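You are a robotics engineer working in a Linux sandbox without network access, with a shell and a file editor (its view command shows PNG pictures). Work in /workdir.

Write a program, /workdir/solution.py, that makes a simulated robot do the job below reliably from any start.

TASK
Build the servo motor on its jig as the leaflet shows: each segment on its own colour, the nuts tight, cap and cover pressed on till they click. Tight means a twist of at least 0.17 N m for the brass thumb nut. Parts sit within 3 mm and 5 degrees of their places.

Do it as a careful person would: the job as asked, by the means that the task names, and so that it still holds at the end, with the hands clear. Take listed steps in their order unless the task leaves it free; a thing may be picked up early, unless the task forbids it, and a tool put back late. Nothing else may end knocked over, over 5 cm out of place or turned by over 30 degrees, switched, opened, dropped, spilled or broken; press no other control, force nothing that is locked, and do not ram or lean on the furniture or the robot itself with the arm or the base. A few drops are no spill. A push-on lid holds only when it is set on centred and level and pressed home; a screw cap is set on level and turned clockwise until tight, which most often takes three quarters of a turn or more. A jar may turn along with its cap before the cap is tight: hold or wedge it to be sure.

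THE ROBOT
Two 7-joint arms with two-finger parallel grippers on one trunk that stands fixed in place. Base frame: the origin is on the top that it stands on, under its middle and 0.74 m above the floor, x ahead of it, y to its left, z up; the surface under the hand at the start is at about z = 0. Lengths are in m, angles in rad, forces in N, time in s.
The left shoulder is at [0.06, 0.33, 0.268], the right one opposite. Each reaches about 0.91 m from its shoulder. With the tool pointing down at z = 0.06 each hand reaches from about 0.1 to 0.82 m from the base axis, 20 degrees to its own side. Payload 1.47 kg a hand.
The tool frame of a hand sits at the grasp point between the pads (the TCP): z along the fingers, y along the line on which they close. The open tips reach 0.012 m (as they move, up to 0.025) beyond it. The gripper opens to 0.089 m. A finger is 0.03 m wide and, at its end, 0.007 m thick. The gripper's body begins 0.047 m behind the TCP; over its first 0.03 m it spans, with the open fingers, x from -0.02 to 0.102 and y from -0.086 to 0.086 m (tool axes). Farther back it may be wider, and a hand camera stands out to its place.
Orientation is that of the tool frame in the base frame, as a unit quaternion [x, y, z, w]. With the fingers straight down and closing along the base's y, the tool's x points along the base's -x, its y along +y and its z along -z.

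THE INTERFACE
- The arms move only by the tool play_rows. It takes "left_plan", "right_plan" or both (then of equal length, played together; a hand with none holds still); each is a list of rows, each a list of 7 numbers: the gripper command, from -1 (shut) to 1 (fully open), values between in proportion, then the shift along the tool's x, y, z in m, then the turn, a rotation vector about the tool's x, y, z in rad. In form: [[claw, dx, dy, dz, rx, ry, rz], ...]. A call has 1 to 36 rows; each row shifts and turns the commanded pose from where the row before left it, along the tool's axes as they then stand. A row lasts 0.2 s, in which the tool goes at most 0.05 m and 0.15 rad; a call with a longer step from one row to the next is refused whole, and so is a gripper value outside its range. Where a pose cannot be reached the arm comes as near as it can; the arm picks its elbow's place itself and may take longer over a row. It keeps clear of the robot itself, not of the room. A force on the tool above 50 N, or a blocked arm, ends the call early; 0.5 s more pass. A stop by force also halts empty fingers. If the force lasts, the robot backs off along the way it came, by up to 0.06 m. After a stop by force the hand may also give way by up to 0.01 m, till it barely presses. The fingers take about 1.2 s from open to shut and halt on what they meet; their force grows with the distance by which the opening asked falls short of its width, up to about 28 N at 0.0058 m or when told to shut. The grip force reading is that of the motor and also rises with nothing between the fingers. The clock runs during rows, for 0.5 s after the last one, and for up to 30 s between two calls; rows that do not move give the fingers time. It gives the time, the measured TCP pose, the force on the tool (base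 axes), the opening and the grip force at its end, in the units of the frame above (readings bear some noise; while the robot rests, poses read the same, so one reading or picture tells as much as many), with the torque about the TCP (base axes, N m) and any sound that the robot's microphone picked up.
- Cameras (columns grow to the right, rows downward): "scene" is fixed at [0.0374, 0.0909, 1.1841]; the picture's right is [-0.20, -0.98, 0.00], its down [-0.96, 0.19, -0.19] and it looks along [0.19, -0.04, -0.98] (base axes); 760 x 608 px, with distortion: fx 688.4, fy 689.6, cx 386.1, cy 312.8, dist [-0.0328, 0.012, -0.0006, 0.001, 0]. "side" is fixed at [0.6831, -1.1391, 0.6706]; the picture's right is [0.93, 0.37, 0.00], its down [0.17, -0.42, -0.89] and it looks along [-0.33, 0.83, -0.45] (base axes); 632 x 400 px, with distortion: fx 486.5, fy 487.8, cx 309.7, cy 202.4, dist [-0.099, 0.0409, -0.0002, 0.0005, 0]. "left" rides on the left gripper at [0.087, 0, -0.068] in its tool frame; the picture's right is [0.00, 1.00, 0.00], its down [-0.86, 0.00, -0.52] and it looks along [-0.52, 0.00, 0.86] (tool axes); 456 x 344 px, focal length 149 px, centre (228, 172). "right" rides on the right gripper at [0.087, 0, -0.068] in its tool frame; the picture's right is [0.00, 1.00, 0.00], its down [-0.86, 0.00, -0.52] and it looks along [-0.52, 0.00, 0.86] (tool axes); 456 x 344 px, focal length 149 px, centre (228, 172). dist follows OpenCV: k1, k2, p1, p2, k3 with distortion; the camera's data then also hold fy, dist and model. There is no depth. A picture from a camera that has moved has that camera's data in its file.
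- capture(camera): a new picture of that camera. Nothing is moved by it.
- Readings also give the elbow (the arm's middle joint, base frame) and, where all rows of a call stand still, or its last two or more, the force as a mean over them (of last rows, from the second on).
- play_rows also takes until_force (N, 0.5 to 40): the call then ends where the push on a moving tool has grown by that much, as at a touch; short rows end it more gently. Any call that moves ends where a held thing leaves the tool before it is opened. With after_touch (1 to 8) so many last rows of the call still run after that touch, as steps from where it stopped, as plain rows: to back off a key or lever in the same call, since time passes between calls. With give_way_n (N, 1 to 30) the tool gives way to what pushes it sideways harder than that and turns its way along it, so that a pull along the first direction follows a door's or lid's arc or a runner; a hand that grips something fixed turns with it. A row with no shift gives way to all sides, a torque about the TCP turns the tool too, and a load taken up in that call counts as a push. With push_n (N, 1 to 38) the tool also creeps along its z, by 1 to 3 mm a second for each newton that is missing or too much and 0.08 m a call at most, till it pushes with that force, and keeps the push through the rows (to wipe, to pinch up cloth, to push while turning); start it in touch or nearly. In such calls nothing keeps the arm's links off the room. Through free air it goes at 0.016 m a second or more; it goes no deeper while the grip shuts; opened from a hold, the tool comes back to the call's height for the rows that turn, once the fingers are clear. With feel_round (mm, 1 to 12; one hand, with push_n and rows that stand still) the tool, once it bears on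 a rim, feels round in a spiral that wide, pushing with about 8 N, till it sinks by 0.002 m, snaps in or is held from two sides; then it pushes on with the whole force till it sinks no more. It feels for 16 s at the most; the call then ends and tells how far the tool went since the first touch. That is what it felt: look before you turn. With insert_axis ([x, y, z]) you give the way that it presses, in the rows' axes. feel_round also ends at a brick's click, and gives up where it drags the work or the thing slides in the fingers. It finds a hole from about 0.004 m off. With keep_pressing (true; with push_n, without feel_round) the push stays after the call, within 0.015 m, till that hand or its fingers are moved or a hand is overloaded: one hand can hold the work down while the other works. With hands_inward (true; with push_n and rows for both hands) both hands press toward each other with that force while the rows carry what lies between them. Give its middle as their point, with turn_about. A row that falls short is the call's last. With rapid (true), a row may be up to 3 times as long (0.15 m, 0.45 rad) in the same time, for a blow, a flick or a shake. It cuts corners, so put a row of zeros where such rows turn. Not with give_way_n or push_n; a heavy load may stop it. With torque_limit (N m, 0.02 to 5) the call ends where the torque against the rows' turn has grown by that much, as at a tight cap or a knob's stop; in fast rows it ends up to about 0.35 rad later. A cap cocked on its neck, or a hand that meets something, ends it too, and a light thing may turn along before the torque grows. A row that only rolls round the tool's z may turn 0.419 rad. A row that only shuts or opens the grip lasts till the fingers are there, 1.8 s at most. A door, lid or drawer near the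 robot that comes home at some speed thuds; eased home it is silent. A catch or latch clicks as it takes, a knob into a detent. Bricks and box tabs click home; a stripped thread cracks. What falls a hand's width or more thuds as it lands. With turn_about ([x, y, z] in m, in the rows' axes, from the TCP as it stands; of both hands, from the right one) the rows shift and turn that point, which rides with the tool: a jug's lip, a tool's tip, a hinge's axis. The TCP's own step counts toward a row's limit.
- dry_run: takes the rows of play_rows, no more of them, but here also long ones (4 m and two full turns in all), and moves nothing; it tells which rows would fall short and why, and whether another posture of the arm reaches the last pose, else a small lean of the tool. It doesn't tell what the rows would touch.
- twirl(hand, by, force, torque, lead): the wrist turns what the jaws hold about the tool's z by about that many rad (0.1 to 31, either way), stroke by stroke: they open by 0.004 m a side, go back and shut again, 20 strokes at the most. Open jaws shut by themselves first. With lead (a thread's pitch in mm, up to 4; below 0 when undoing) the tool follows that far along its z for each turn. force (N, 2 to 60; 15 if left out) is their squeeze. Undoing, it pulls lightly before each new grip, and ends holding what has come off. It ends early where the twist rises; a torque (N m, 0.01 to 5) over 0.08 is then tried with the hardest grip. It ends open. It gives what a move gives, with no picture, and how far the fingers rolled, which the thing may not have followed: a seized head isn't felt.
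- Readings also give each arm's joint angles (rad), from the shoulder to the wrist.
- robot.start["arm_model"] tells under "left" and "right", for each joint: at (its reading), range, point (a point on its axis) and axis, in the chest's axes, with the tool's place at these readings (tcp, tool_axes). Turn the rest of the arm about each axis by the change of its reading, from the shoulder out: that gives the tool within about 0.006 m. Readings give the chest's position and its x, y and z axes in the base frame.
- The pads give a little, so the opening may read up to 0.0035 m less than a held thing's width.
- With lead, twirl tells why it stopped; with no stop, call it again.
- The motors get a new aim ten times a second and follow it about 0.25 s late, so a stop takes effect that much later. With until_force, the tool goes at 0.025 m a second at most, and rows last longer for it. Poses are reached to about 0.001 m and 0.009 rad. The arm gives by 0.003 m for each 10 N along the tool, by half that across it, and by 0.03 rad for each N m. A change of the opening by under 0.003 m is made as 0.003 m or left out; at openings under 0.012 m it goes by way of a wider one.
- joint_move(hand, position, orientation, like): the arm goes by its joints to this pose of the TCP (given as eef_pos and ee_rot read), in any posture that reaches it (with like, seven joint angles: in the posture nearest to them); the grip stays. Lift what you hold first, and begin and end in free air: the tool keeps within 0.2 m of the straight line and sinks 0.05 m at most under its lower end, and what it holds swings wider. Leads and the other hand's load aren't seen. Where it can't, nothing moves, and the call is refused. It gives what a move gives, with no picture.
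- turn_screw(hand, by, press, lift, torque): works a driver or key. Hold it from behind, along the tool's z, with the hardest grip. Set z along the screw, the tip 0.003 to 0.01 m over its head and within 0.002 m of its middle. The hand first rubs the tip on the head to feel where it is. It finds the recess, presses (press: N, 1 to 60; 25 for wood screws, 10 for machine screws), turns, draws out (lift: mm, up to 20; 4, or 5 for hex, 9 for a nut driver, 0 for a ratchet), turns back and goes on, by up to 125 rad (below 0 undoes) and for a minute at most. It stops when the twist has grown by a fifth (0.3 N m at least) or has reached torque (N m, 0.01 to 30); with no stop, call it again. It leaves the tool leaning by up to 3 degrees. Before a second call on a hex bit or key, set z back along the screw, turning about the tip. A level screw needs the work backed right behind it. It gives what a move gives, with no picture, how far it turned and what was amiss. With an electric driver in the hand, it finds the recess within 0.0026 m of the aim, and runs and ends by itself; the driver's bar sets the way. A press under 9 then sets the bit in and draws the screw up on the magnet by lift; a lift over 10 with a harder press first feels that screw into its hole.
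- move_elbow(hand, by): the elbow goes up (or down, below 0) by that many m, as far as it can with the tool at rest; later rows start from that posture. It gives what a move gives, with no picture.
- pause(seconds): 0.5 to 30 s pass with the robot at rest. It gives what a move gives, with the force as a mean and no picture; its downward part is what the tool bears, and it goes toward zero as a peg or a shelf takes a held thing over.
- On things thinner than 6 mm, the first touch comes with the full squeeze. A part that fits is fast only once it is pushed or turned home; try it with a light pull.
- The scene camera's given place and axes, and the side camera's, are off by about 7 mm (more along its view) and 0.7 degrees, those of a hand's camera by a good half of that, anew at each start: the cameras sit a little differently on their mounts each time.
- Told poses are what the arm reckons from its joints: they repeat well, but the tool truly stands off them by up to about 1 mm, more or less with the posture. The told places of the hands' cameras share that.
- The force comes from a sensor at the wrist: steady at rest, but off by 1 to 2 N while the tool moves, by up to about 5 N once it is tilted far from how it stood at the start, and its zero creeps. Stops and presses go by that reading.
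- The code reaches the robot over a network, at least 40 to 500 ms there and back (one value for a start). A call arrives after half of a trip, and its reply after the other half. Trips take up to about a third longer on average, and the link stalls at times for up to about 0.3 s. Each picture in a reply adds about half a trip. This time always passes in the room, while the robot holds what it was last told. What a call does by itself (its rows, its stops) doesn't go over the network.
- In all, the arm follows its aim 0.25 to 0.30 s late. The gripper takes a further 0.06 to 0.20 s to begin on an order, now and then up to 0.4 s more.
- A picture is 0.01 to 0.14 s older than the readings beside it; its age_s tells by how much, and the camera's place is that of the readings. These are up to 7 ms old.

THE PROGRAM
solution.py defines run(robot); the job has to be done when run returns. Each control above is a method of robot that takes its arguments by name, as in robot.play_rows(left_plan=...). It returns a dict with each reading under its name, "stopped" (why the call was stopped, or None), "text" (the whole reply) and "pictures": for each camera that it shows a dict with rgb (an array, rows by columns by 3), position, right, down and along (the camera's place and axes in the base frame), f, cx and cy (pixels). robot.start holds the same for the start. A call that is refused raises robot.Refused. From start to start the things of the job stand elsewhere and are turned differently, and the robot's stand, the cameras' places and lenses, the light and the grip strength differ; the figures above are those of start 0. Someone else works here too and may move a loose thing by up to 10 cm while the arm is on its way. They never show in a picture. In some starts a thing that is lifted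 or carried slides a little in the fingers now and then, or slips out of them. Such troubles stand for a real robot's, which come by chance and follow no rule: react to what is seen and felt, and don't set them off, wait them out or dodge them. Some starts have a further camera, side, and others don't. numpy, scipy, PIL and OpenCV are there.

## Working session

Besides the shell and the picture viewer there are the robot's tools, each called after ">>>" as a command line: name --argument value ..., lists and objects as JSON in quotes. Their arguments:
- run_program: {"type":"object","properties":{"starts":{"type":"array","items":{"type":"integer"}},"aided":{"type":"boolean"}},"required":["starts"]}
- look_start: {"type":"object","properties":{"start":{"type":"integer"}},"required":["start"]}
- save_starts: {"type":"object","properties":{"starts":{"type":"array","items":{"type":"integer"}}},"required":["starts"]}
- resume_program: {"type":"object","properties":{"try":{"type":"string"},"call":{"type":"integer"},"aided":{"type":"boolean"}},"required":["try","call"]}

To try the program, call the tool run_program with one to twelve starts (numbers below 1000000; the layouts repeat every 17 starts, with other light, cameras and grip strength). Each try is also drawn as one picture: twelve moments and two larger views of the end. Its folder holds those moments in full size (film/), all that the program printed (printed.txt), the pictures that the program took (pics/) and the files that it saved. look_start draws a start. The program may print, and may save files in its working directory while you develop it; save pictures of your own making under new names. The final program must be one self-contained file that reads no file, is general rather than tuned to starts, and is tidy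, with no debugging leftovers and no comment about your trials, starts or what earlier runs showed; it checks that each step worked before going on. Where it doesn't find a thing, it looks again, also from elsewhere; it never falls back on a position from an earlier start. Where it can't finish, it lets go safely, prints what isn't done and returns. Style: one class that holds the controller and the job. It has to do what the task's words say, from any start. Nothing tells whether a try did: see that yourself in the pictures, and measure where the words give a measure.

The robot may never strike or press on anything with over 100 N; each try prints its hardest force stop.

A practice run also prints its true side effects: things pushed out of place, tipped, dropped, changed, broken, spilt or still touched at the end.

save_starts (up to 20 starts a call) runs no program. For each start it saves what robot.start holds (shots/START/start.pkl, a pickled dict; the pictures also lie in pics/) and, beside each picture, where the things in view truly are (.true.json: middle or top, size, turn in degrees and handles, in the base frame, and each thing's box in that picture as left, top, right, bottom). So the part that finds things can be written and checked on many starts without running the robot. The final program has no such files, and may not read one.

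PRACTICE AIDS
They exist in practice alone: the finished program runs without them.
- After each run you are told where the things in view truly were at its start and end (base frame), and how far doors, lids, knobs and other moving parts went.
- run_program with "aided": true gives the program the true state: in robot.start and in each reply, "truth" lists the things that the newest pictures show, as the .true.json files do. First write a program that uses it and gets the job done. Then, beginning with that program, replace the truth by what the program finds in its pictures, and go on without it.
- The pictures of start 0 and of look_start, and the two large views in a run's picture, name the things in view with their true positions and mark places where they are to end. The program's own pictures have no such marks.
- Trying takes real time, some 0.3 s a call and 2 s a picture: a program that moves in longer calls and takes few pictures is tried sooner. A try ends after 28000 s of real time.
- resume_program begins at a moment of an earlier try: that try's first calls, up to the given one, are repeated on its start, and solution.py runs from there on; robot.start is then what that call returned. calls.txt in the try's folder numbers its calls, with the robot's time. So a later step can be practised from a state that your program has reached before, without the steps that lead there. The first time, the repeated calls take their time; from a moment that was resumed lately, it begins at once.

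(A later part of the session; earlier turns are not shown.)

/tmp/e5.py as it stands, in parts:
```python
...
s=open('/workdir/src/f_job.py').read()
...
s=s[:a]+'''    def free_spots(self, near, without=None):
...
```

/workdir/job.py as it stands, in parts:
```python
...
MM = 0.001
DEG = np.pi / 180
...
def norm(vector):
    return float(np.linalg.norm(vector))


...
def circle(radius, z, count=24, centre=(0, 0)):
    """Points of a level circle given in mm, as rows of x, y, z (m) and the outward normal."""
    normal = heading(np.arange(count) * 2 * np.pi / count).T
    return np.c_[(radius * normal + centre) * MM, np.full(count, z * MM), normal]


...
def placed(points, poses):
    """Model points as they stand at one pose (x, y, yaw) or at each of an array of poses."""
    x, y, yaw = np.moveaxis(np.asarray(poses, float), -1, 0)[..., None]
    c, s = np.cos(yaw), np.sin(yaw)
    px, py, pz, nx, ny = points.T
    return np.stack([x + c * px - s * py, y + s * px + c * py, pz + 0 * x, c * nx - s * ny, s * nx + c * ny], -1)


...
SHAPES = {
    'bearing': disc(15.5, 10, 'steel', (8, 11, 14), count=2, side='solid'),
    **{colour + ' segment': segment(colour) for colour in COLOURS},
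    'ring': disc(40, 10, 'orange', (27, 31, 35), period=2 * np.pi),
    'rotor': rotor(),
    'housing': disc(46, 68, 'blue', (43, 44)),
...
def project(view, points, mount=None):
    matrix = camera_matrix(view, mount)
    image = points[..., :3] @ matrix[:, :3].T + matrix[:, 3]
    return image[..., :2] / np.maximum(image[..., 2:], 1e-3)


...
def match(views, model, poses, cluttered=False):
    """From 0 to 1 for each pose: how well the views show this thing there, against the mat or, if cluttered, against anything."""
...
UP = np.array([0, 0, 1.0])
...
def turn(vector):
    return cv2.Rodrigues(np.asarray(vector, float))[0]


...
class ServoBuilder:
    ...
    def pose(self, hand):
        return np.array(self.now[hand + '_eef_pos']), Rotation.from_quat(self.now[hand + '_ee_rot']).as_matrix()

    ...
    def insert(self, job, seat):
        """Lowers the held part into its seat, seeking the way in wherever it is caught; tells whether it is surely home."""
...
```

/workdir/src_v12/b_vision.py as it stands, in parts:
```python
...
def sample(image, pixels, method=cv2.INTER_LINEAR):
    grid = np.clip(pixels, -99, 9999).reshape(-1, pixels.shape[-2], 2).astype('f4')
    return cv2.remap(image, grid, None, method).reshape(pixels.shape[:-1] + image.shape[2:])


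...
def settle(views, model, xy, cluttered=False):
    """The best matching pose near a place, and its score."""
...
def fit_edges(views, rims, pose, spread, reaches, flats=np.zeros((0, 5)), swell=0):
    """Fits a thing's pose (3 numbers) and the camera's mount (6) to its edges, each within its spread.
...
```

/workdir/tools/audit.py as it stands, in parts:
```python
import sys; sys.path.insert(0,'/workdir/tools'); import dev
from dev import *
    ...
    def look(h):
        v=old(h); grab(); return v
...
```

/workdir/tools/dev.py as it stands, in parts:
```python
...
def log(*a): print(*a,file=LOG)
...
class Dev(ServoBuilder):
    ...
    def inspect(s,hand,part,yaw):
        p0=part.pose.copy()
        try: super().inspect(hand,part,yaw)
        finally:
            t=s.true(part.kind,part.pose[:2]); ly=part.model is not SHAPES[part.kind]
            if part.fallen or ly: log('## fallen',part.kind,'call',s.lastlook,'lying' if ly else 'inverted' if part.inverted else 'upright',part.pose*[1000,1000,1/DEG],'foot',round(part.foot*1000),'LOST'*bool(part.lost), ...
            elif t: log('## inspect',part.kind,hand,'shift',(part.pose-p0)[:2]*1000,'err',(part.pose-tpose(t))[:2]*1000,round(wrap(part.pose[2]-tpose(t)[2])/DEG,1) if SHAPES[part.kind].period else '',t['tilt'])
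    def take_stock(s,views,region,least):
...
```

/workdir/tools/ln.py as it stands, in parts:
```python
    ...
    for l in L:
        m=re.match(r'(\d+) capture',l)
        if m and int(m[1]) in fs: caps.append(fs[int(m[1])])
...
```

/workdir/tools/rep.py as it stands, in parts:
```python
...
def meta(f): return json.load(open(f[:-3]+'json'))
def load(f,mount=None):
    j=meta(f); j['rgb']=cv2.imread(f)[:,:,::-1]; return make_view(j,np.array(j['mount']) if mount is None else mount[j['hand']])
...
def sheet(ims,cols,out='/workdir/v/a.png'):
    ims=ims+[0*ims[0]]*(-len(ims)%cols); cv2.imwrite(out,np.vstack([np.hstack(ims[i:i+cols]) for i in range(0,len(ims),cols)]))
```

View /workdir/v/a.png

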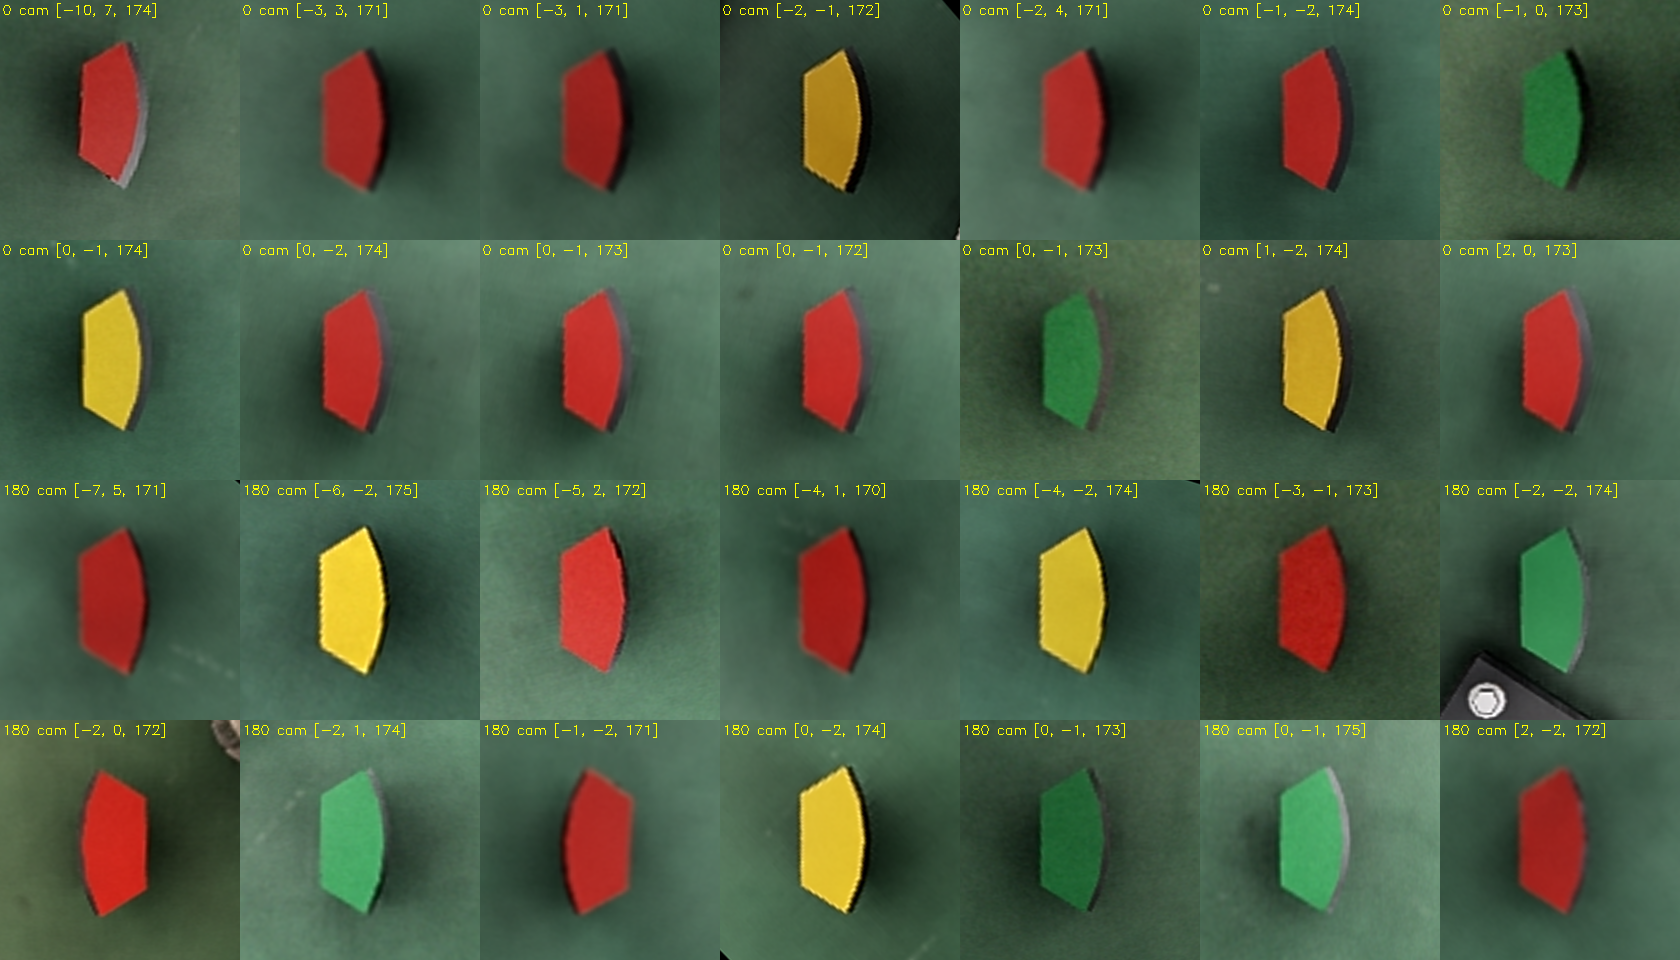

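```bash
cd /workdir
cat > tools/fl.py <<'E'
"""labelled close looks at fallen parts"""
import sys; sys.path.insert(0,'/workdir/tools')
from rep import *
import os
def gather(pat='/workdir/runs/0[3-9]*/log.txt'):
    rows=[]
    for f in sorted(glob.glob(pat)):
        for l in open(f):
            m=re.match(r'## fallen ([\w ]+?) call (\d+) (\w+) \[ *([-\d.]+) +([-\d.]+) +([-\d.]+) *\] foot (\d+)  true \(array\(\[ *([-\d.]+), +([-\d.]+), +([-\d.]+)\]\), (\d+), ([-\d.]+)',l)
            if m:
                p=f'{os.path.dirname(f)}/{int(m[2]):04d}_look.png'; pose=np.array([float(m[4])*MM,float(m[5])*MM,float(m[6])*DEG]); c=np.array([float(m[8]),float(m[9]),float(m[10])])*MM
                if os.path.exists(p) and norm(pose[:2]-c[:2])<5*MM: rows.append(dict(p=p,kind=m[1],att=m[3],pose=pose,foot=int(m[7])*MM,c=c,tilt=int(m[11]),yaw=float(m[12]),run=f.split('/')[-2],call=int(m[2])))
    return rows
def rect(r,z,half=30,n=200):
    v=load(r['p']); g=np.linspace(-half,half,n)*MM; X,Y=np.meshgrid(g,g); P=np.c_[X.ravel(),Y.ravel(),np.full(X.size,z+r['foot']),np.zeros((X.size,2))]
    px=project(v,placed(P,r['pose'])[:,:3]).reshape(*X.shape,2).astype('f4')
    cam=(v.position-np.r_[r['pose'][:2],0])@turn(UP*r['pose'][2])*1000
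    return cv2.remap(cv2.imread(r['p']),px[...,0],px[...,1],cv2.INTER_CUBIC),cam
E
cat > /tmp/e.py <<'E'
import sys; sys.path.insert(0,'/workdir/tools')
from fl import *
rows=gather(); pickle.dump(rows,open('/tmp/rows.pkl','wb')); out=[]
for k in ('bearing','seal','spacer','pulley','housing'):
    M=SHAPES[k]; half=M.radius/MM*1.3; print(k,end=' ')
    for t,n in ((0,3),(180,3),(90,2)):
        L=[r for r in rows if r['kind']==k and abs(r['tilt']-t)<4 and (r['att']=='lying')==(t==90) and not r['foot']]; print(t,len(L),end='; ')
        for j in range(n):
            if L and j<len(L):
                r=L[int(j*(len(L)-1)/max(1,min(n,len(L))-1))]; im,cam=rect(r,M.top if t!=90 else 1.7*M.radius,half); im=np.uint8(255*(im/255.)**.7); cv2.putText(im,f'{k} {t}',(2,14),0,.45,(0,255,255),1)
            else: im=np.zeros((200,200,3),'u1')
            out.append(im)
    print()
sheet(out,8)
E
python3 /tmp/e.py
```

```text
bearing 0 23; 180 2; 90 0; 
seal 0 21; 180 2; 90 1; 
spacer 0 4; 180 2; 90 0; 
pulley 0 6; 180 2; 90 6; 
housing 0 37; 180 14; 90 9; 
```

View /workdir/v/a.png

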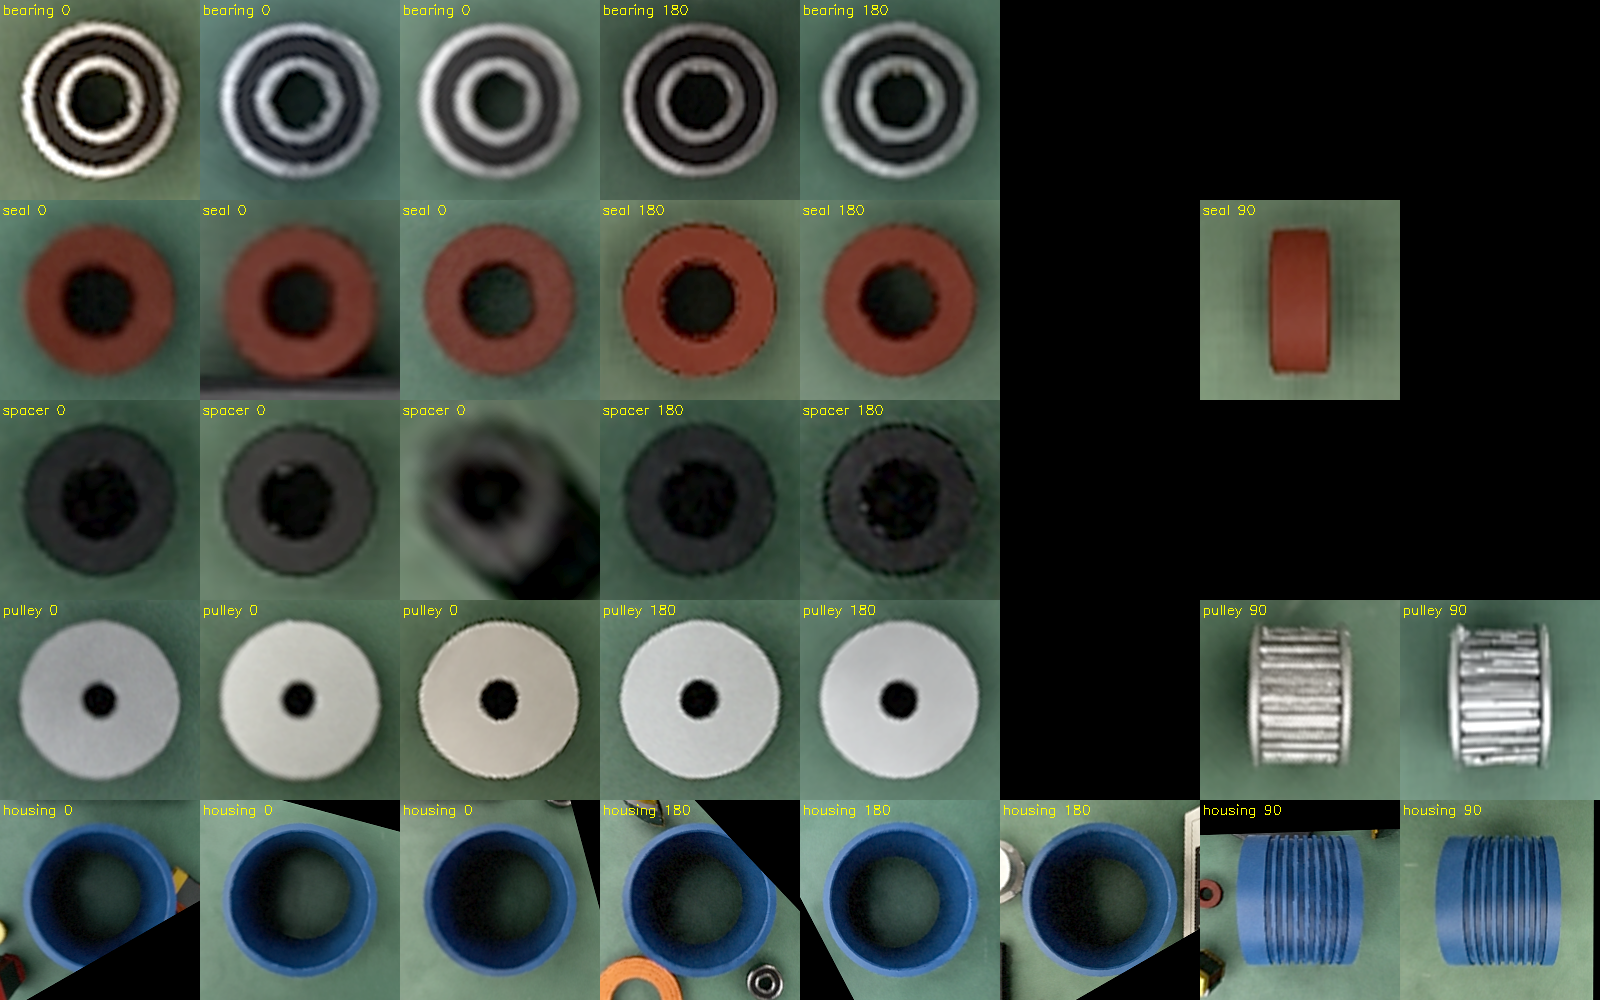

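```bash
cd /workdir && sed -n '1,215p' src/b_vision.py
```

```text
# ---------------------------------------------------------------- pictures

CELL = 3 * MM
CORNER = np.array([-0.3, -1.11])
CELLS = (420, 740)
TALLEST = 0.3
GRID = CORNER + CELL * np.moveaxis(np.indices(CELLS), 0, -1)
LEVELS = np.arange(1, 16) * TALLEST / 15
MAT = np.array([75, 120, 92], 'f4')


def make_view(picture, mount):
    """A picture in colours that are measured against the mat round about, with its camera."""
    rgb = picture['rgb'].astype('f4')
    r, g, b = rgb.transpose(2, 0, 1)
    greenish = (g > 1.15 * r) & (g > 1.04 * b) & (g > 35)
    usual = np.median(rgb[greenish], 0) if greenish.sum() > 500 else MAT
    ratio = cv2.GaussianBlur(rgb, (0, 0), 0.8) / usual
    level = ratio.mean(2)
    mat = (np.ptp(ratio, axis=2) < 0.13 * level) & (level > 0.45) & (level < 1.7)
    mat = cv2.erode(mat.astype('f4'), np.ones((3, 3)))[..., None]
    local = (cv2.GaussianBlur(mat * rgb, (0, 0), 9) + 0.03 * usual) / (cv2.GaussianBlur(mat, (0, 0), 9)[..., None] + 0.03)
    rows, columns = np.indices(level.shape)
    axes = np.array([picture['right'], picture['down'], picture['along']], float)
    rays = np.dstack([columns - picture['cx'], rows - picture['cy'], np.full(level.shape, picture['f'])]) @ axes
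    steepness = np.clip(-rays[..., 2] / np.linalg.norm(rays, axis=2), 0, 1)
    clear_of_fingers = rows < 1.13 * picture['cy'] + 60 * ramp(abs(columns - picture['cx']), 100, 190)
    return Record(rgb=rgb / local.astype('f4') * MAT, raw=rgb / usual * MAT, mount=mount, axes=axes, masks={}, shown=None,
                  position=np.array(picture['position']), f=picture['f'], centre=np.array([picture['cx'], picture['cy']]),
                  weight=(steepness ** 4 * clear_of_fingers).astype('f4'))


def likeness(rgb, name):
    """From 0 to 1: how much each of these colours is like the named one."""
    r, g, b = np.moveaxis(rgb, -1, 0)
    total = r + g + b + 30
    u, v, level = (r - g) / total, (b - (r + g) / 2) / total, (r + g + b) / MAT.sum()
    tint = np.hypot(u + 0.157 * level / (level + 0.105), v + 0.017)
    if name == 'mat':
        return ramp(tint, 0.13, 0.04) * ramp(level, 0.4, 0.8) * ramp(level, 1.7, 1.25)
    if name == 'solid':
        return 1 - likeness(rgb, 'mat')
    grey = ramp(np.hypot(u + 0.02, v), 0.14, 0.08)
    if name == 'steel':
        return grey * np.maximum(ramp(tint, 0.03, 0.08), ramp(level, 0.7, 0.4))
    if name == 'light':
        return grey * ramp(level, 0.95, 1.4)
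    if name == 'dark':
        return ramp(level, 0.95, 0.6) * ramp(np.hypot(u + 0.05, v), 0.18, 0.1) * ramp(tint + 0.25 * (1 - level), 0.06, 0.15)
    if name == 'blue':
        return ramp(v, 0.06, 0.2)
    if name == 'green':
        return ramp(u, -0.19, -0.3) * ramp(level, 0.3, 0.55)
    if name == 'vivid':
        return np.max([likeness(rgb, colour) for colour in COLOURS], 0)
    hue, strength = np.arctan2(-v, u + 0.05) / DEG, np.hypot(u + 0.05, v)
    low, high, least = {'red': (10, 38, 0.3), 'brown': (10, 45, 0.17), 'orange': (38, 58, 0.28),
                        'brass': (56, 100, 0.17), 'yellow': (58, 95, 0.24)}[name]
    return ramp(hue, low - 8, low) * ramp(hue, high + 8, high) * ramp(strength, 0.5 * least, least)


def mask(view, colour):
    """The likeness of a whole view to a colour, from 0 to 255."""
    if colour not in view.masks:
        view.masks[colour] = np.round(255 * likeness(view.rgb, colour)).astype('u1')
    return view.masks[colour] if view.shown is None else view.masks[colour] & view.shown


def colour_at(view, colour, pixels):
    return sample(mask(view, colour), pixels) / 255


def seen_from(views, foot):
    """The views as they would be if a surface at this height were the bench."""
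    return [Record(**{**vars(view), 'position': view.position - (0, 0, foot)}) for view in views]


def blank_out(views, parts):
    """The views without the colours of these parts, which then cannot be taken for anything else."""
    rounds, solids, blanked = heading(ANY_YAW + 0.1).T, [], []
    for part in parts:
        for x, y, half_x, half_y, radius, top in part.model.blocks:
            rim = (x, y) + np.sign(rounds) * (half_x, half_y) + radius * rounds
            solids.append(placed(np.vstack([np.c_[rim, np.full(len(rim), part.foot + z), rounds] for z in (0, top)]), part.pose)[:, :3])
    for view in views:
        shown = np.full(view.weight.shape, 255, 'u1')
        for solid in solids:
            if ((solid - view.position) @ view.axes[2]).min() > 20 * MM:
                cv2.fillConvexPoly(shown, cv2.convexHull(project(view, solid).round().astype('i4')), 0)
        blanked.append(Record(**{**vars(view), 'shown': shown}))
    return blanked


def camera_matrix(view, mount=None):
    """The 3 by 4 projection of a view, set right by what is known of the camera's mount."""
    mount = view.mount if mount is None else mount
    lens = np.array([[view.f, 0, view.centre[0]], [0, view.f, view.centre[1]], [0, 0, 1]])
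    return lens @ Rotation.from_rotvec(mount[3:]).as_matrix() @ np.c_[view.axes, -view.axes @ view.position - mount[:3]]


def project(view, points, mount=None):
    matrix = camera_matrix(view, mount)
    image = points[..., :3] @ matrix[:, :3].T + matrix[:, 3]
    return image[..., :2] / np.maximum(image[..., 2:], 1e-3)


def sample(image, pixels, method=cv2.INTER_LINEAR):
    grid = np.clip(pixels, -99, 9999).reshape(-1, pixels.shape[-2], 2).astype('f4')
    return cv2.remap(image, grid, None, method).reshape(pixels.shape[:-1] + image.shape[2:])


def from_above(view, image, z):
    """An image of this view laid on the map of the bench, as if all of it lay at the height z."""
    plane = np.array([[0, CELL, CORNER[0]], [CELL, 0, CORNER[1]], [0, 0, z], [0, 0, 1]])
    return cv2.warpPerspective(image, camera_matrix(view) @ plane, CELLS[::-1], flags=cv2.INTER_LINEAR | cv2.WARP_INVERSE_MAP)


def cell_of(xy):
    return np.clip(np.round((xy[..., :2] - CORNER) / CELL).astype(int), 0, np.array(CELLS) - 1)


def mosaic(views, colour, z):
    total, weights = np.zeros(CELLS, 'f4'), 1e-3
    for view in views:
        weight = view.weight / float(view.position[2]) ** 2
        total = total + from_above(view, mask(view, colour) * weight / 255, z)
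        weights = weights + from_above(view, weight, z)
    return (total / (weights + 0.05)).astype('f4')


def ring_mean(image, inner, outer):
    reach = int(outer / CELL) + 1
    distance = CELL * np.hypot(*np.mgrid[-reach:reach + 1, -reach:reach + 1])
    kernel = ramp(distance, inner - CELL, inner) * ramp(distance, outer + CELL, outer)
    return np.maximum(cv2.filter2D(image, -1, (kernel / kernel.sum()).astype('f4')), 0)


def silhouette(view, points, middle):
    """Outline points as the camera sees them against the ground: those that face it lie at the foot of their wall."""
    facing = ((view.position[:2] - points[..., :2]) * points[..., 3:]).sum(-1) > 0
    points = points.copy()
    points[..., 2] += 2 * facing * (middle - points[..., 2])
    return points


def match(views, model, poses, cluttered=False):
    """From 0 to 1 for each pose: how well the views show this thing there, against the mat or, if cluttered, against anything."""
    scores, weights = [], []
    outline = placed(model.outline, poses)
    for view in views:
        distance = norm(view.position - np.r_[poses[:, :2].mean(0), 0])
        weight = sample(view.weight, project(view, outline[len(poses) // 2])).mean() / distance ** 2
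        if weight < 0.05:
            continue
        edge = silhouette(view, outline, model.middle)
        step = np.dstack([edge[..., 3:], 0 * edge[..., :1]]) * max(2 * MM, 1.4 * distance / view.f)
        outside, inside = project(view, edge[..., :3] + step), project(view, edge[..., :3] - step)
        contrast = colour_at(view, 'mat', outside) - colour_at(view, 'mat', inside)
        if cluttered:
            change = np.linalg.norm(np.log((sample(view.rgb, outside) + 25) / (sample(view.rgb, inside) + 25)), axis=-1)
            contrast = np.maximum(contrast, 0.7 * ramp(change, 0.2, 0.7) * colour_at(view, 'solid', inside))
        colours = [colour_at(view, colour, project(view, placed(points, poses))).mean(-1) for colour, points in model.marks]
        scores.append(np.clip(contrast, 0, 1).mean(-1) * np.prod(colours, 0) ** (1 / len(colours)))
        weights.append(weight)
    if not scores:
        return np.zeros(len(poses))
    scores = np.array(scores)
    weights = np.array(weights)[:, None] * (0.25 + scores)
    return (weights * scores).sum(0) / weights.sum(0)


def settle(views, model, xy, cluttered=False):
    """The best matching pose near a place, and its score."""
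    yaws = np.arange(0, model.period, min(15 * DEG, 8 * MM / model.radius)) if model.period else np.zeros(1)
    pose, step = np.r_[xy, 0], max(2 * MM, model.radius / 20)
    for _ in range(3):
        shifts = step * np.arange(-2, 3)
        poses = pose + np.array(list(itertools.product(shifts, shifts, yaws)))
        scores = match(views, model, poses, cluttered)
        pose, step = poses[scores.argmax()], step / 2
        yaws = step / model.radius * np.arange(-2, 3) * 2 if model.period else yaws
    return pose, float(scores.max())


def sightings(views, model, allowed, most=8, cluttered=False):
    """Likely places of a thing within the allowed cells, as (score, pose), the best first."""
    colour, points = model.marks[0]
    radii = np.hypot(*points[:, :2].T)
    inner = radii.min() if radii.min() > 20 * MM else 0
    outer = min(model.radius, 1.4 * model.girth) + 4 * MM
    coloured = mosaic(views, colour, points[0, 2]) * (allowed | cluttered).astype('f4')
    promise = (ring_mean(coloured, inner, radii.max()) - 0.7 * ring_mean(coloured, outer, outer + 5 * MM)) * allowed
    promise *= np.maximum(ring_mean(mosaic(views, 'mat', 0), outer, outer + 12 * MM) ** 0.7, 0.3 * cluttered)
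    peaks = np.argwhere((promise == maximum_filter(promise, 7)) & (promise > 0.02))
    peaks = peaks[np.argsort(-promise[tuple(peaks.T)])[:most]]
    found = [settle(views, model, CORNER + CELL * peak, cluttered)[::-1] for peak in peaks]
    return sorted(found, key=lambda sighting: -sighting[0])


def attitudes(kind, fallen):
    """The shapes in which a part may be found: standing, and also on its side if it may have fallen."""
    return [SHAPES[kind]] + [SHAPES[kind].lying] * bool(fallen and SHAPES[kind].lying)


def spot(views, kind, allowed, foot=0, fallen=False):
    """All that might be a part of this kind in the allowed cells of a surface at this height."""
    return [Record(kind=kind, model=model, pose=pose, foot=foot, score=score,
                   lost=False, fallen=fallen, inverted=False, snags=0, seen_by=None, job=None)
            for model in attitudes(kind, fallen)
            for score, pose in sightings(seen_from(views, foot), model, allowed, 4 + 2 * SHAPES[kind].count, fallen)]


def overlap(first, second):
```

```bash
cd /workdir && sed -n '215,330p' src/b_vision.py; cat > /tmp/f.py <<'E'
import sys; sys.path.insert(0,'/workdir/tools')
from fl import *
rows=pickle.load(open('/tmp/rows.pkl','rb'))
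def prof(p,pose,z,rs):
    v=load(p); P=np.array([placed(circle(r,z,48),pose)[:,:3] for r in rs]); return sample(v.raw,project(v,P),cv2.INTER_CUBIC).mean((1,2))
img=np.full((600,1500,3),255,'u1')
for n,k in enumerate(('bearing','seal','spacer','pulley','housing')):
    M=SHAPES[k]; rs=np.linspace(0 if k!='housing' else 34,M.radius/MM+3,100)
    L180=[r for r in rows if r['kind']==k and r['tilt']>176 and r['att']!='lying' and not r['foot']]
    runs=sorted({r['run'] for r in L180})[:2]; print(k,runs)
    for j,run in enumerate(runs):
        d='/workdir/runs/'+run; cur=[(r['p'],r['pose'],(0,0,255)) for r in L180 if r['run']==run][:3]
        cur+=[(r['p'],r['pose'],(255,0,0)) for r in rows if r['run']==run and r['kind']==k and r['tilt']<3 and r['att']!='lying' and not r['foot']][:3]
        last=None
        for l in open(d+'/log.txt'):
            m=re.match(r'(\d+) capture',l)
            if m and os.path.exists(f'{d}/{int(m[1]):04d}_look.png'): last=f'{d}/{int(m[1]):04d}_look.png'
            if l.startswith('## inspect '+k) and last:
                v=load(last); pose,_=settle([v],M,v.position[:2]+0,True) if k!='housing' else (None,0)
                t=[t for t in meta(last)['truth'] if k in t['name']]
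                if not t: continue
                t=min(t,key=lambda t:norm(np.array(t['centre'][:2])-v.position[:2]))
                if t['tilt']<3:
                    nums,a=fit_edges([v],M.rims,np.r_[t['centre'][:2],0],(3*MM,3*MM,0),(4,3,2,1.5),swell=.5); cur.append((last,nums[:3],(255,0,0)))
        for p,pose,c in cur:
            y=prof(p,pose,M.top/MM,rs); y=y/y.max()
            cv2.polylines(img,[np.c_[n*300+5+np.arange(100)*2.9,j*300+290-y*260].astype('i4')],False,c,1,cv2.LINE_AA)
        cv2.putText(img,f'{k} {rs[0]:.0f}..{rs[-1]:.0f} (red=flipped)',(n*300+5,j*300+15),0,.45,(0,0,0),1)
cv2.imwrite('/workdir/v/a.png',img)
E
python3 /tmp/f.py
```

```text
def overlap(first, second):
    return (norm(first.pose[:2] - second.pose[:2]) < 0.6 * (first.model.girth + second.model.girth) + 5 * MM
            and (first.kind == second.kind or abs(first.foot - second.foot) < 20 * MM))


def recognise(spotted, wanted):
    """The best of what was spotted, as many of each kind as are wanted; each place goes to its best match."""
    things = []
    for thing in sorted(spotted, key=lambda thing: -thing.score):
        if sum(other.kind == thing.kind for other in things) < wanted[thing.kind] and not any(overlap(thing, other) for other in things):
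            things.append(thing)
    return things


def presence(views, part):
    """From 0 to 1: how much of a part's own colour most of the views show where it should be."""
    colour, points = part.model.marks[0]
    return np.median([colour_at(view, colour, project(view, placed(points, part.pose))).mean() for view in seen_from(views, part.foot)])


def shows_underside(view, part):
    """Whether a part that has a top and a bottom lies upside down, told by the shading of its face."""
    if part.kind not in UNDERSIDES or part.model is not SHAPES[part.kind]:
        return False
    first, second, ratio = UNDERSIDES[part.kind]
    first, second = (sample(view.raw, project(view, placed(points, part.pose))[None]).mean() for points in (first, second))
    return first < ratio * second


def true_to_shading(view, pose):
    """The pose of the cap on its side, whose outline is nearly square, turned so that its shading changes across its axis."""
    steps, poses = np.linspace(-6, 6, 7), pose + np.outer((0, np.pi / 2), (0, 0, 1))
    points = np.array([(0.75 * x, y, 7.8 + np.sqrt(7.8 ** 2 - y ** 2), 0, 0) for y in steps for x in steps]) * MM
    profiles = sample(view.raw, project(view, placed(points, poses)))[..., 0].reshape(2, 7, 7).mean(2)
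    return poses[np.argmax([np.polyval(np.polyfit(steps, profile, 2), steps).std() for profile in profiles])]


def fit_lean(views, model, xy):
    """The middle and the axes of a large round part that may lean any way, and the share of its outline that agrees with them."""
    ways, outlines = heading(ANY_YAW), []
    rims = np.vstack([model.rims[:, :3] * (1, 1, share) for share in (0, 1)]) - (0, 0, model.top / 2)
    space = placed(np.vstack([circle(70, 0), circle(70, 130)]), np.r_[xy, 0])
    for view in views:
        near = cv2.fillConvexPoly(np.zeros(view.weight.shape, 'u1'), cv2.convexHull(project(view, space).round().astype('i4')), 1)
        coloured = cv2.medianBlur(np.uint8(mask(view, model.marks[0][0]) > 127), 3)
        blobs = cv2.connectedComponents(cv2.dilate(coloured, np.ones((5, 5))))[1] * coloured
        sizes = np.bincount(blobs[near * coloured > 0], minlength=1)
        if sizes.max() > 100:
            outlines.append((view, (np.argwhere(blobs == sizes.argmax())[:, ::-1] @ ways).max(0)))
    if len(outlines) < 3:
        return np.r_[xy, 0], np.eye(3), 0

    def misfit(numbers):
        points = numbers[:3] + rims @ turn(np.r_[numbers[3:], 0]).T
        return np.concatenate([(project(view, points) @ ways).max(0) - outline for view, outline in outlines])

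    fits = [least_squares(misfit, np.r_[xy, 0.06, 0.7 * heading(yaw)], loss='soft_l1', x_scale='jac', max_nfev=30) for yaw in ANY_YAW[::4]]
    best = least_squares(misfit, min(fits, key=lambda fit: fit.cost).x, loss='cauchy', x_scale='jac', max_nfev=30)
    axes = turn(np.r_[best.x[3:], 0])
    return best.x[:3], axes * (1, *[np.sign(axes[2, 2])] * 2), float((abs(best.fun) < 2).mean())


def carve(views):
    """For each cell the lowest height at which some view sees through to the mat."""
    heights = np.full(CELLS, TALLEST, 'f4')
    mats = [cv2.erode(np.uint8(255) * (mask(view, 'mat') > 100) * (view.weight > 0), np.ones((3, 3))) for view in views]
    for z in np.arange(TALLEST, -MM, -10 * MM):
        for view, mat in zip(views, mats):
            if view.position[2] > z + 30 * MM:
                heights[from_above(view, mat, z) > 127] = max(z, 0)
    return heights


def edges_in(view, points, mount, reach):
    """For outline points: whether an edge shows within `reach` pixels, where it is, and its normal."""
    normals = np.c_[points[:, 3:], np.zeros(len(points))] * 0.1 * MM
    pixels = project(view, points, mount)
    along = project(view, points[:, :3] + np.cross([0, 0, 1], normals), mount) - pixels
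    across = along[:, ::-1] * (1, -1) / (np.linalg.norm(along, axis=1, keepdims=True) + 1e-12)
    across *= np.sign(((project(view, points[:, :3] + normals, mount) - pixels) * across).sum(1, keepdims=True))
    steps = np.arange(-reach - 1, reach + 2.1, 0.25)
    line = sample(view.raw, pixels[:, None] + steps[:, None] * across[:, None], cv2.INTER_CUBIC)
    change = np.linalg.norm(line - line[:, -3:].mean(1, keepdims=True), axis=2)
    slope, steps = (change[:, :-6] - change[:, 6:]), steps[3:-3]
    outermost = slope / (1 + (change[:, 6:] / 25) ** 2)
    best = (outermost * np.exp(-0.5 * (steps / reach) ** 2)).argmax(1)
    near = slope * (abs(steps - steps[best, None] + 0.25) < 1.3)
    near = np.clip(near - 0.6 * near.max(1, keepdims=True), 1e-6, None)
    offset = (near * steps).sum(1) / near.sum(1)
    seen = (slope.max(1) > 12) & (abs(offset) < reach) & (sample(view.weight, pixels[None])[0] > 0.02)
    return seen, pixels + offset[:, None] * across, across


def fit_edges(views, rims, pose, spread, reaches, flats=np.zeros((0, 5)), swell=0):
    """Fits a thing's pose (3 numbers) and the camera's mount (6) to its edges, each within its spread.

    Rims are top edges of walls and count only where the wall is hidden; all edges may lie out or in by about
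    `swell` pixels. Returns the nine numbers, that offset, and the share of the edge points that agree with them.
    """
    model = np.vstack([rims, flats])
    start = np.r_[pose, views[0].mount, 0]
    spread = np.r_[spread, np.zeros(9 - len(spread)), swell]
    free = spread > 0

    def state(change):
        numbers = start.copy()
        numbers[free] += change * spread[free]
        return numbers

    def misfit(change):
        numbers = state(change)
        points = placed(model, numbers[:3])
        return np.concatenate([((project(view, points[seen], numbers[3:9]) - pixels) * across).sum(1) + numbers[9]
                               for view, seen, pixels, across in found] + [0.5 * change])

    change = np.zeros(free.sum())
bearing ['056_start6020', '056_start6021']
seal ['048_start3010', '063_start6051']
spacer ['046_start9', '055_start6006']
pulley ['063_start6035', '063_start6046']
housing ['046_start3', '055_start6016']
```

View /workdir/v/a.png

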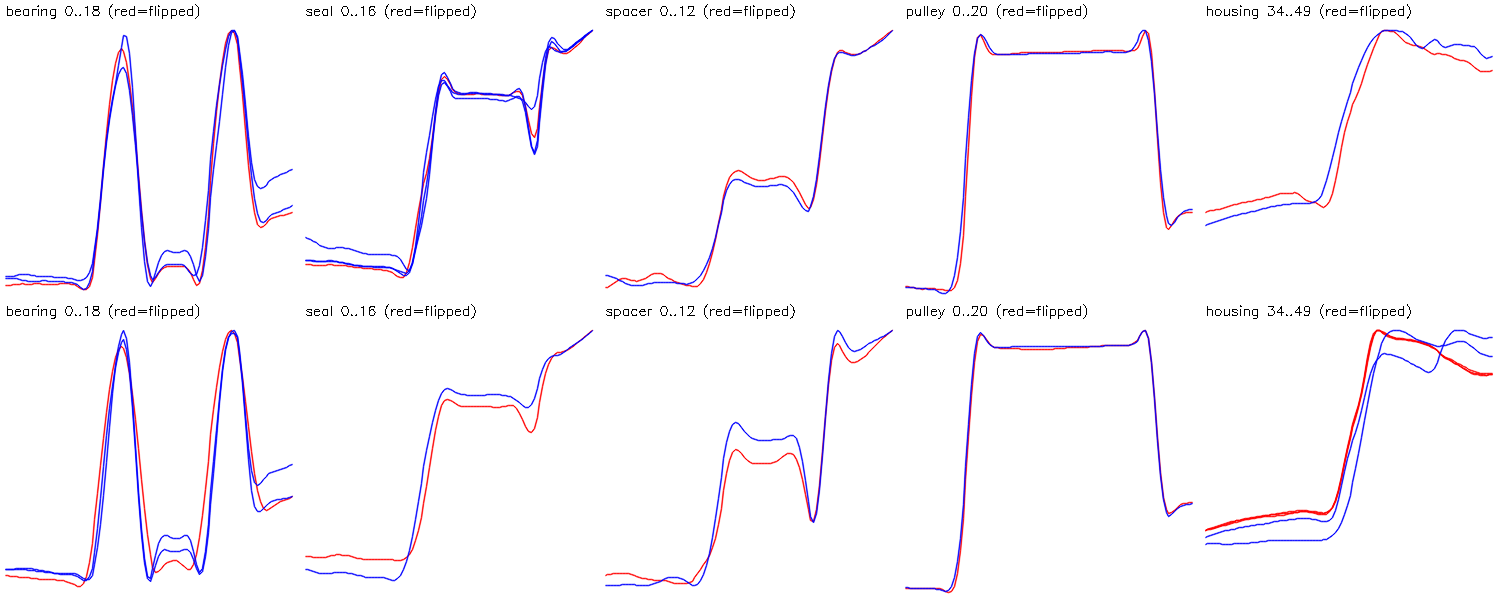

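```bash
cd /workdir && cat > /tmp/g.py <<'E'
import sys; sys.path.insert(0,'/workdir/tools')
from fl import *
rows=pickle.load(open('/tmp/rows.pkl','rb')); out=[]
def lab(im,s): im=np.uint8(255*(im/255.)**.7); cv2.putText(im,s,(2,12),0,.4,(0,255,255),1); return im
for r in [r for r in rows if r['kind']=='housing' and r['att']=='lying' and abs(r['tilt']-90)<4][:6]:
    v=load(r['p']); A,X=np.meshgrid(np.linspace(-.7,.7,240),np.linspace(40,-40,240))
    P=np.c_[X.ravel()*MM,.046*np.sin(A).ravel(),.046+.046*np.cos(A).ravel(),np.zeros((X.size,2))]
    px=project(v,placed(P,r['pose'])).reshape(240,240,2).astype('f4'); out.append(lab(cv2.remap(cv2.imread(r['p']),px[...,0],px[...,1],cv2.INTER_CUBIC),'lying'))
# oblique looks at standing housings
S=[]
for f in sorted(glob.glob('/workdir/runs/0[4-6]*/*look.json')):
    j=json.load(open(f))
    for t in j['truth']:
        if 'housing' in t['name'] and abs(t['centre'][2]-.034)<.002 and (t['tilt']<2 or t['tilt']>178):
            c=np.array(t['centre']); cam=np.array(j['position']); d=norm(cam[:2]-c[:2]); b=t['box']
            if .09<d<.25 and cam[2]<.33 and b[0]>3 and b[2]<452 and b[1]>3 and b[3]<300: S.append((t['tilt']>90,d,cam[2],f[:-4]+'png',c))
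pickle.dump(S,open('/tmp/hs.pkl','wb')); print(len(S),sum(s[0] for s in S))
for flip in (False,True):
    L=sorted([s for s in S if s[0]==flip],key=lambda s:-np.arctan2(s[1]-.046,s[2])/np.hypot(s[1],s[2])); seen=set(); n=0
    for _,d,z,p,c in L:
        run=p.split('/')[-2]
        if run in seen and not flip: continue
        seen.add(run); v=load(p); a0=np.arctan2(*(v.position-c)[1::-1]); A,Z=np.meshgrid(a0+np.linspace(-.7,.7,240),np.linspace(74,-6,240))
        P=np.dstack([c[0]+.046*np.cos(A),c[1]+.046*np.sin(A),Z*MM]); px=project(v,P).astype('f4')
        out.append(lab(cv2.remap(cv2.imread(p),px[...,0],px[...,1],cv2.INTER_CUBIC),f'{"flip" if flip else "up"} d{d*1000:.0f} z{z*1000:.0f}')); n+=1
        if n==6: break
    out+=[0*out[0]]*(-len(out)%6)
for r in [r for r in rows if 'segment' in r['kind'] and r['att']=='lying' and abs(r['tilt']-90)<4 and not r['foot']][::14][:6]: out.append(lab(rect(r,.0135,30,240)[0],'seg'))
sheet(out,6)
E
python3 /tmp/g.py
```

```text
Traceback (most recent call last):
  File "/tmp/g.py", line 15, in <module>
    c=np.array(t['centre']); cam=np.array(j['position']); d=norm(cam[:2]-c[:2]); b=t['box']
                                                                                   ~^^^^^^^
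KeyError: 'box'
```

View /workdir/v/a.png

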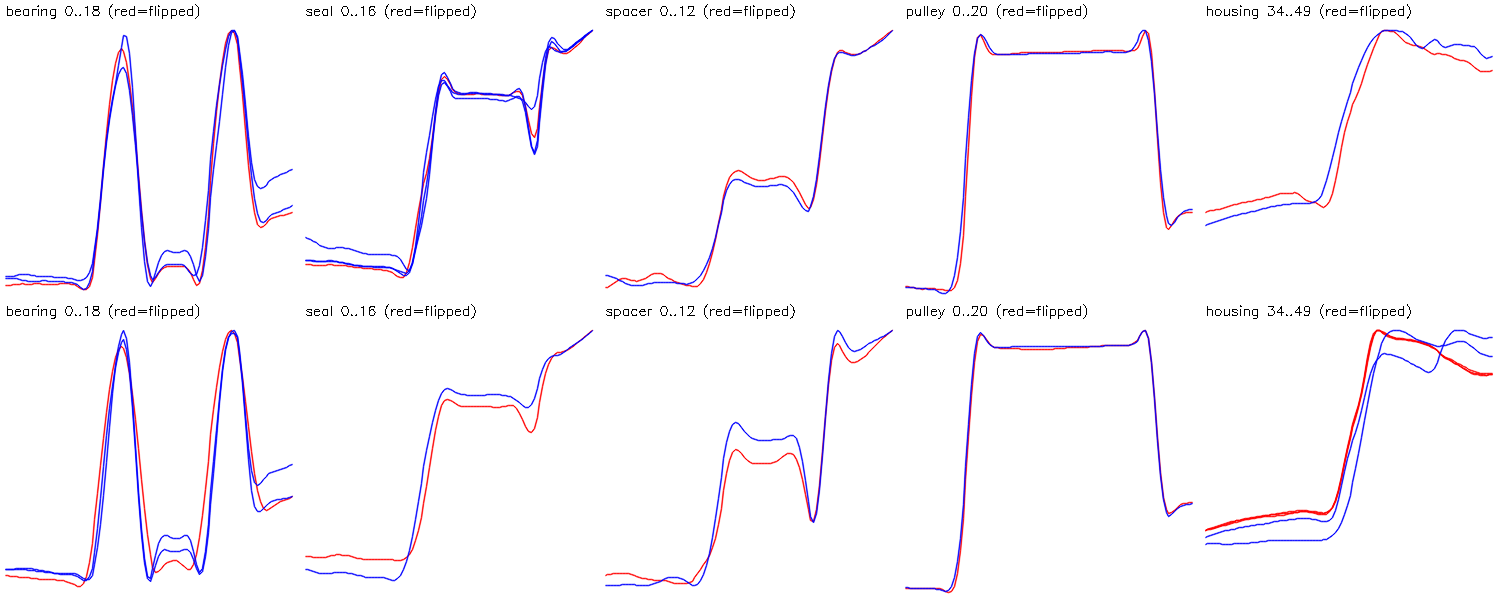

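```bash
cd /workdir && python3 - <<'E'
s=open('/tmp/g.py').read()
s=s.replace("; b=t['box']","; q=np.array([j['right'],j['down'],j['along']])@(c-cam); b=j['f']*q[:2]/max(q[2],1e-3)").replace("b[0]>3 and b[2]<452 and b[1]>3 and b[3]<300","abs(b[0])<175 and -125<b[1]<30")
open('/tmp/g.py','w').write(s)
E
python3 /tmp/g.py
```

```text
291 4
```

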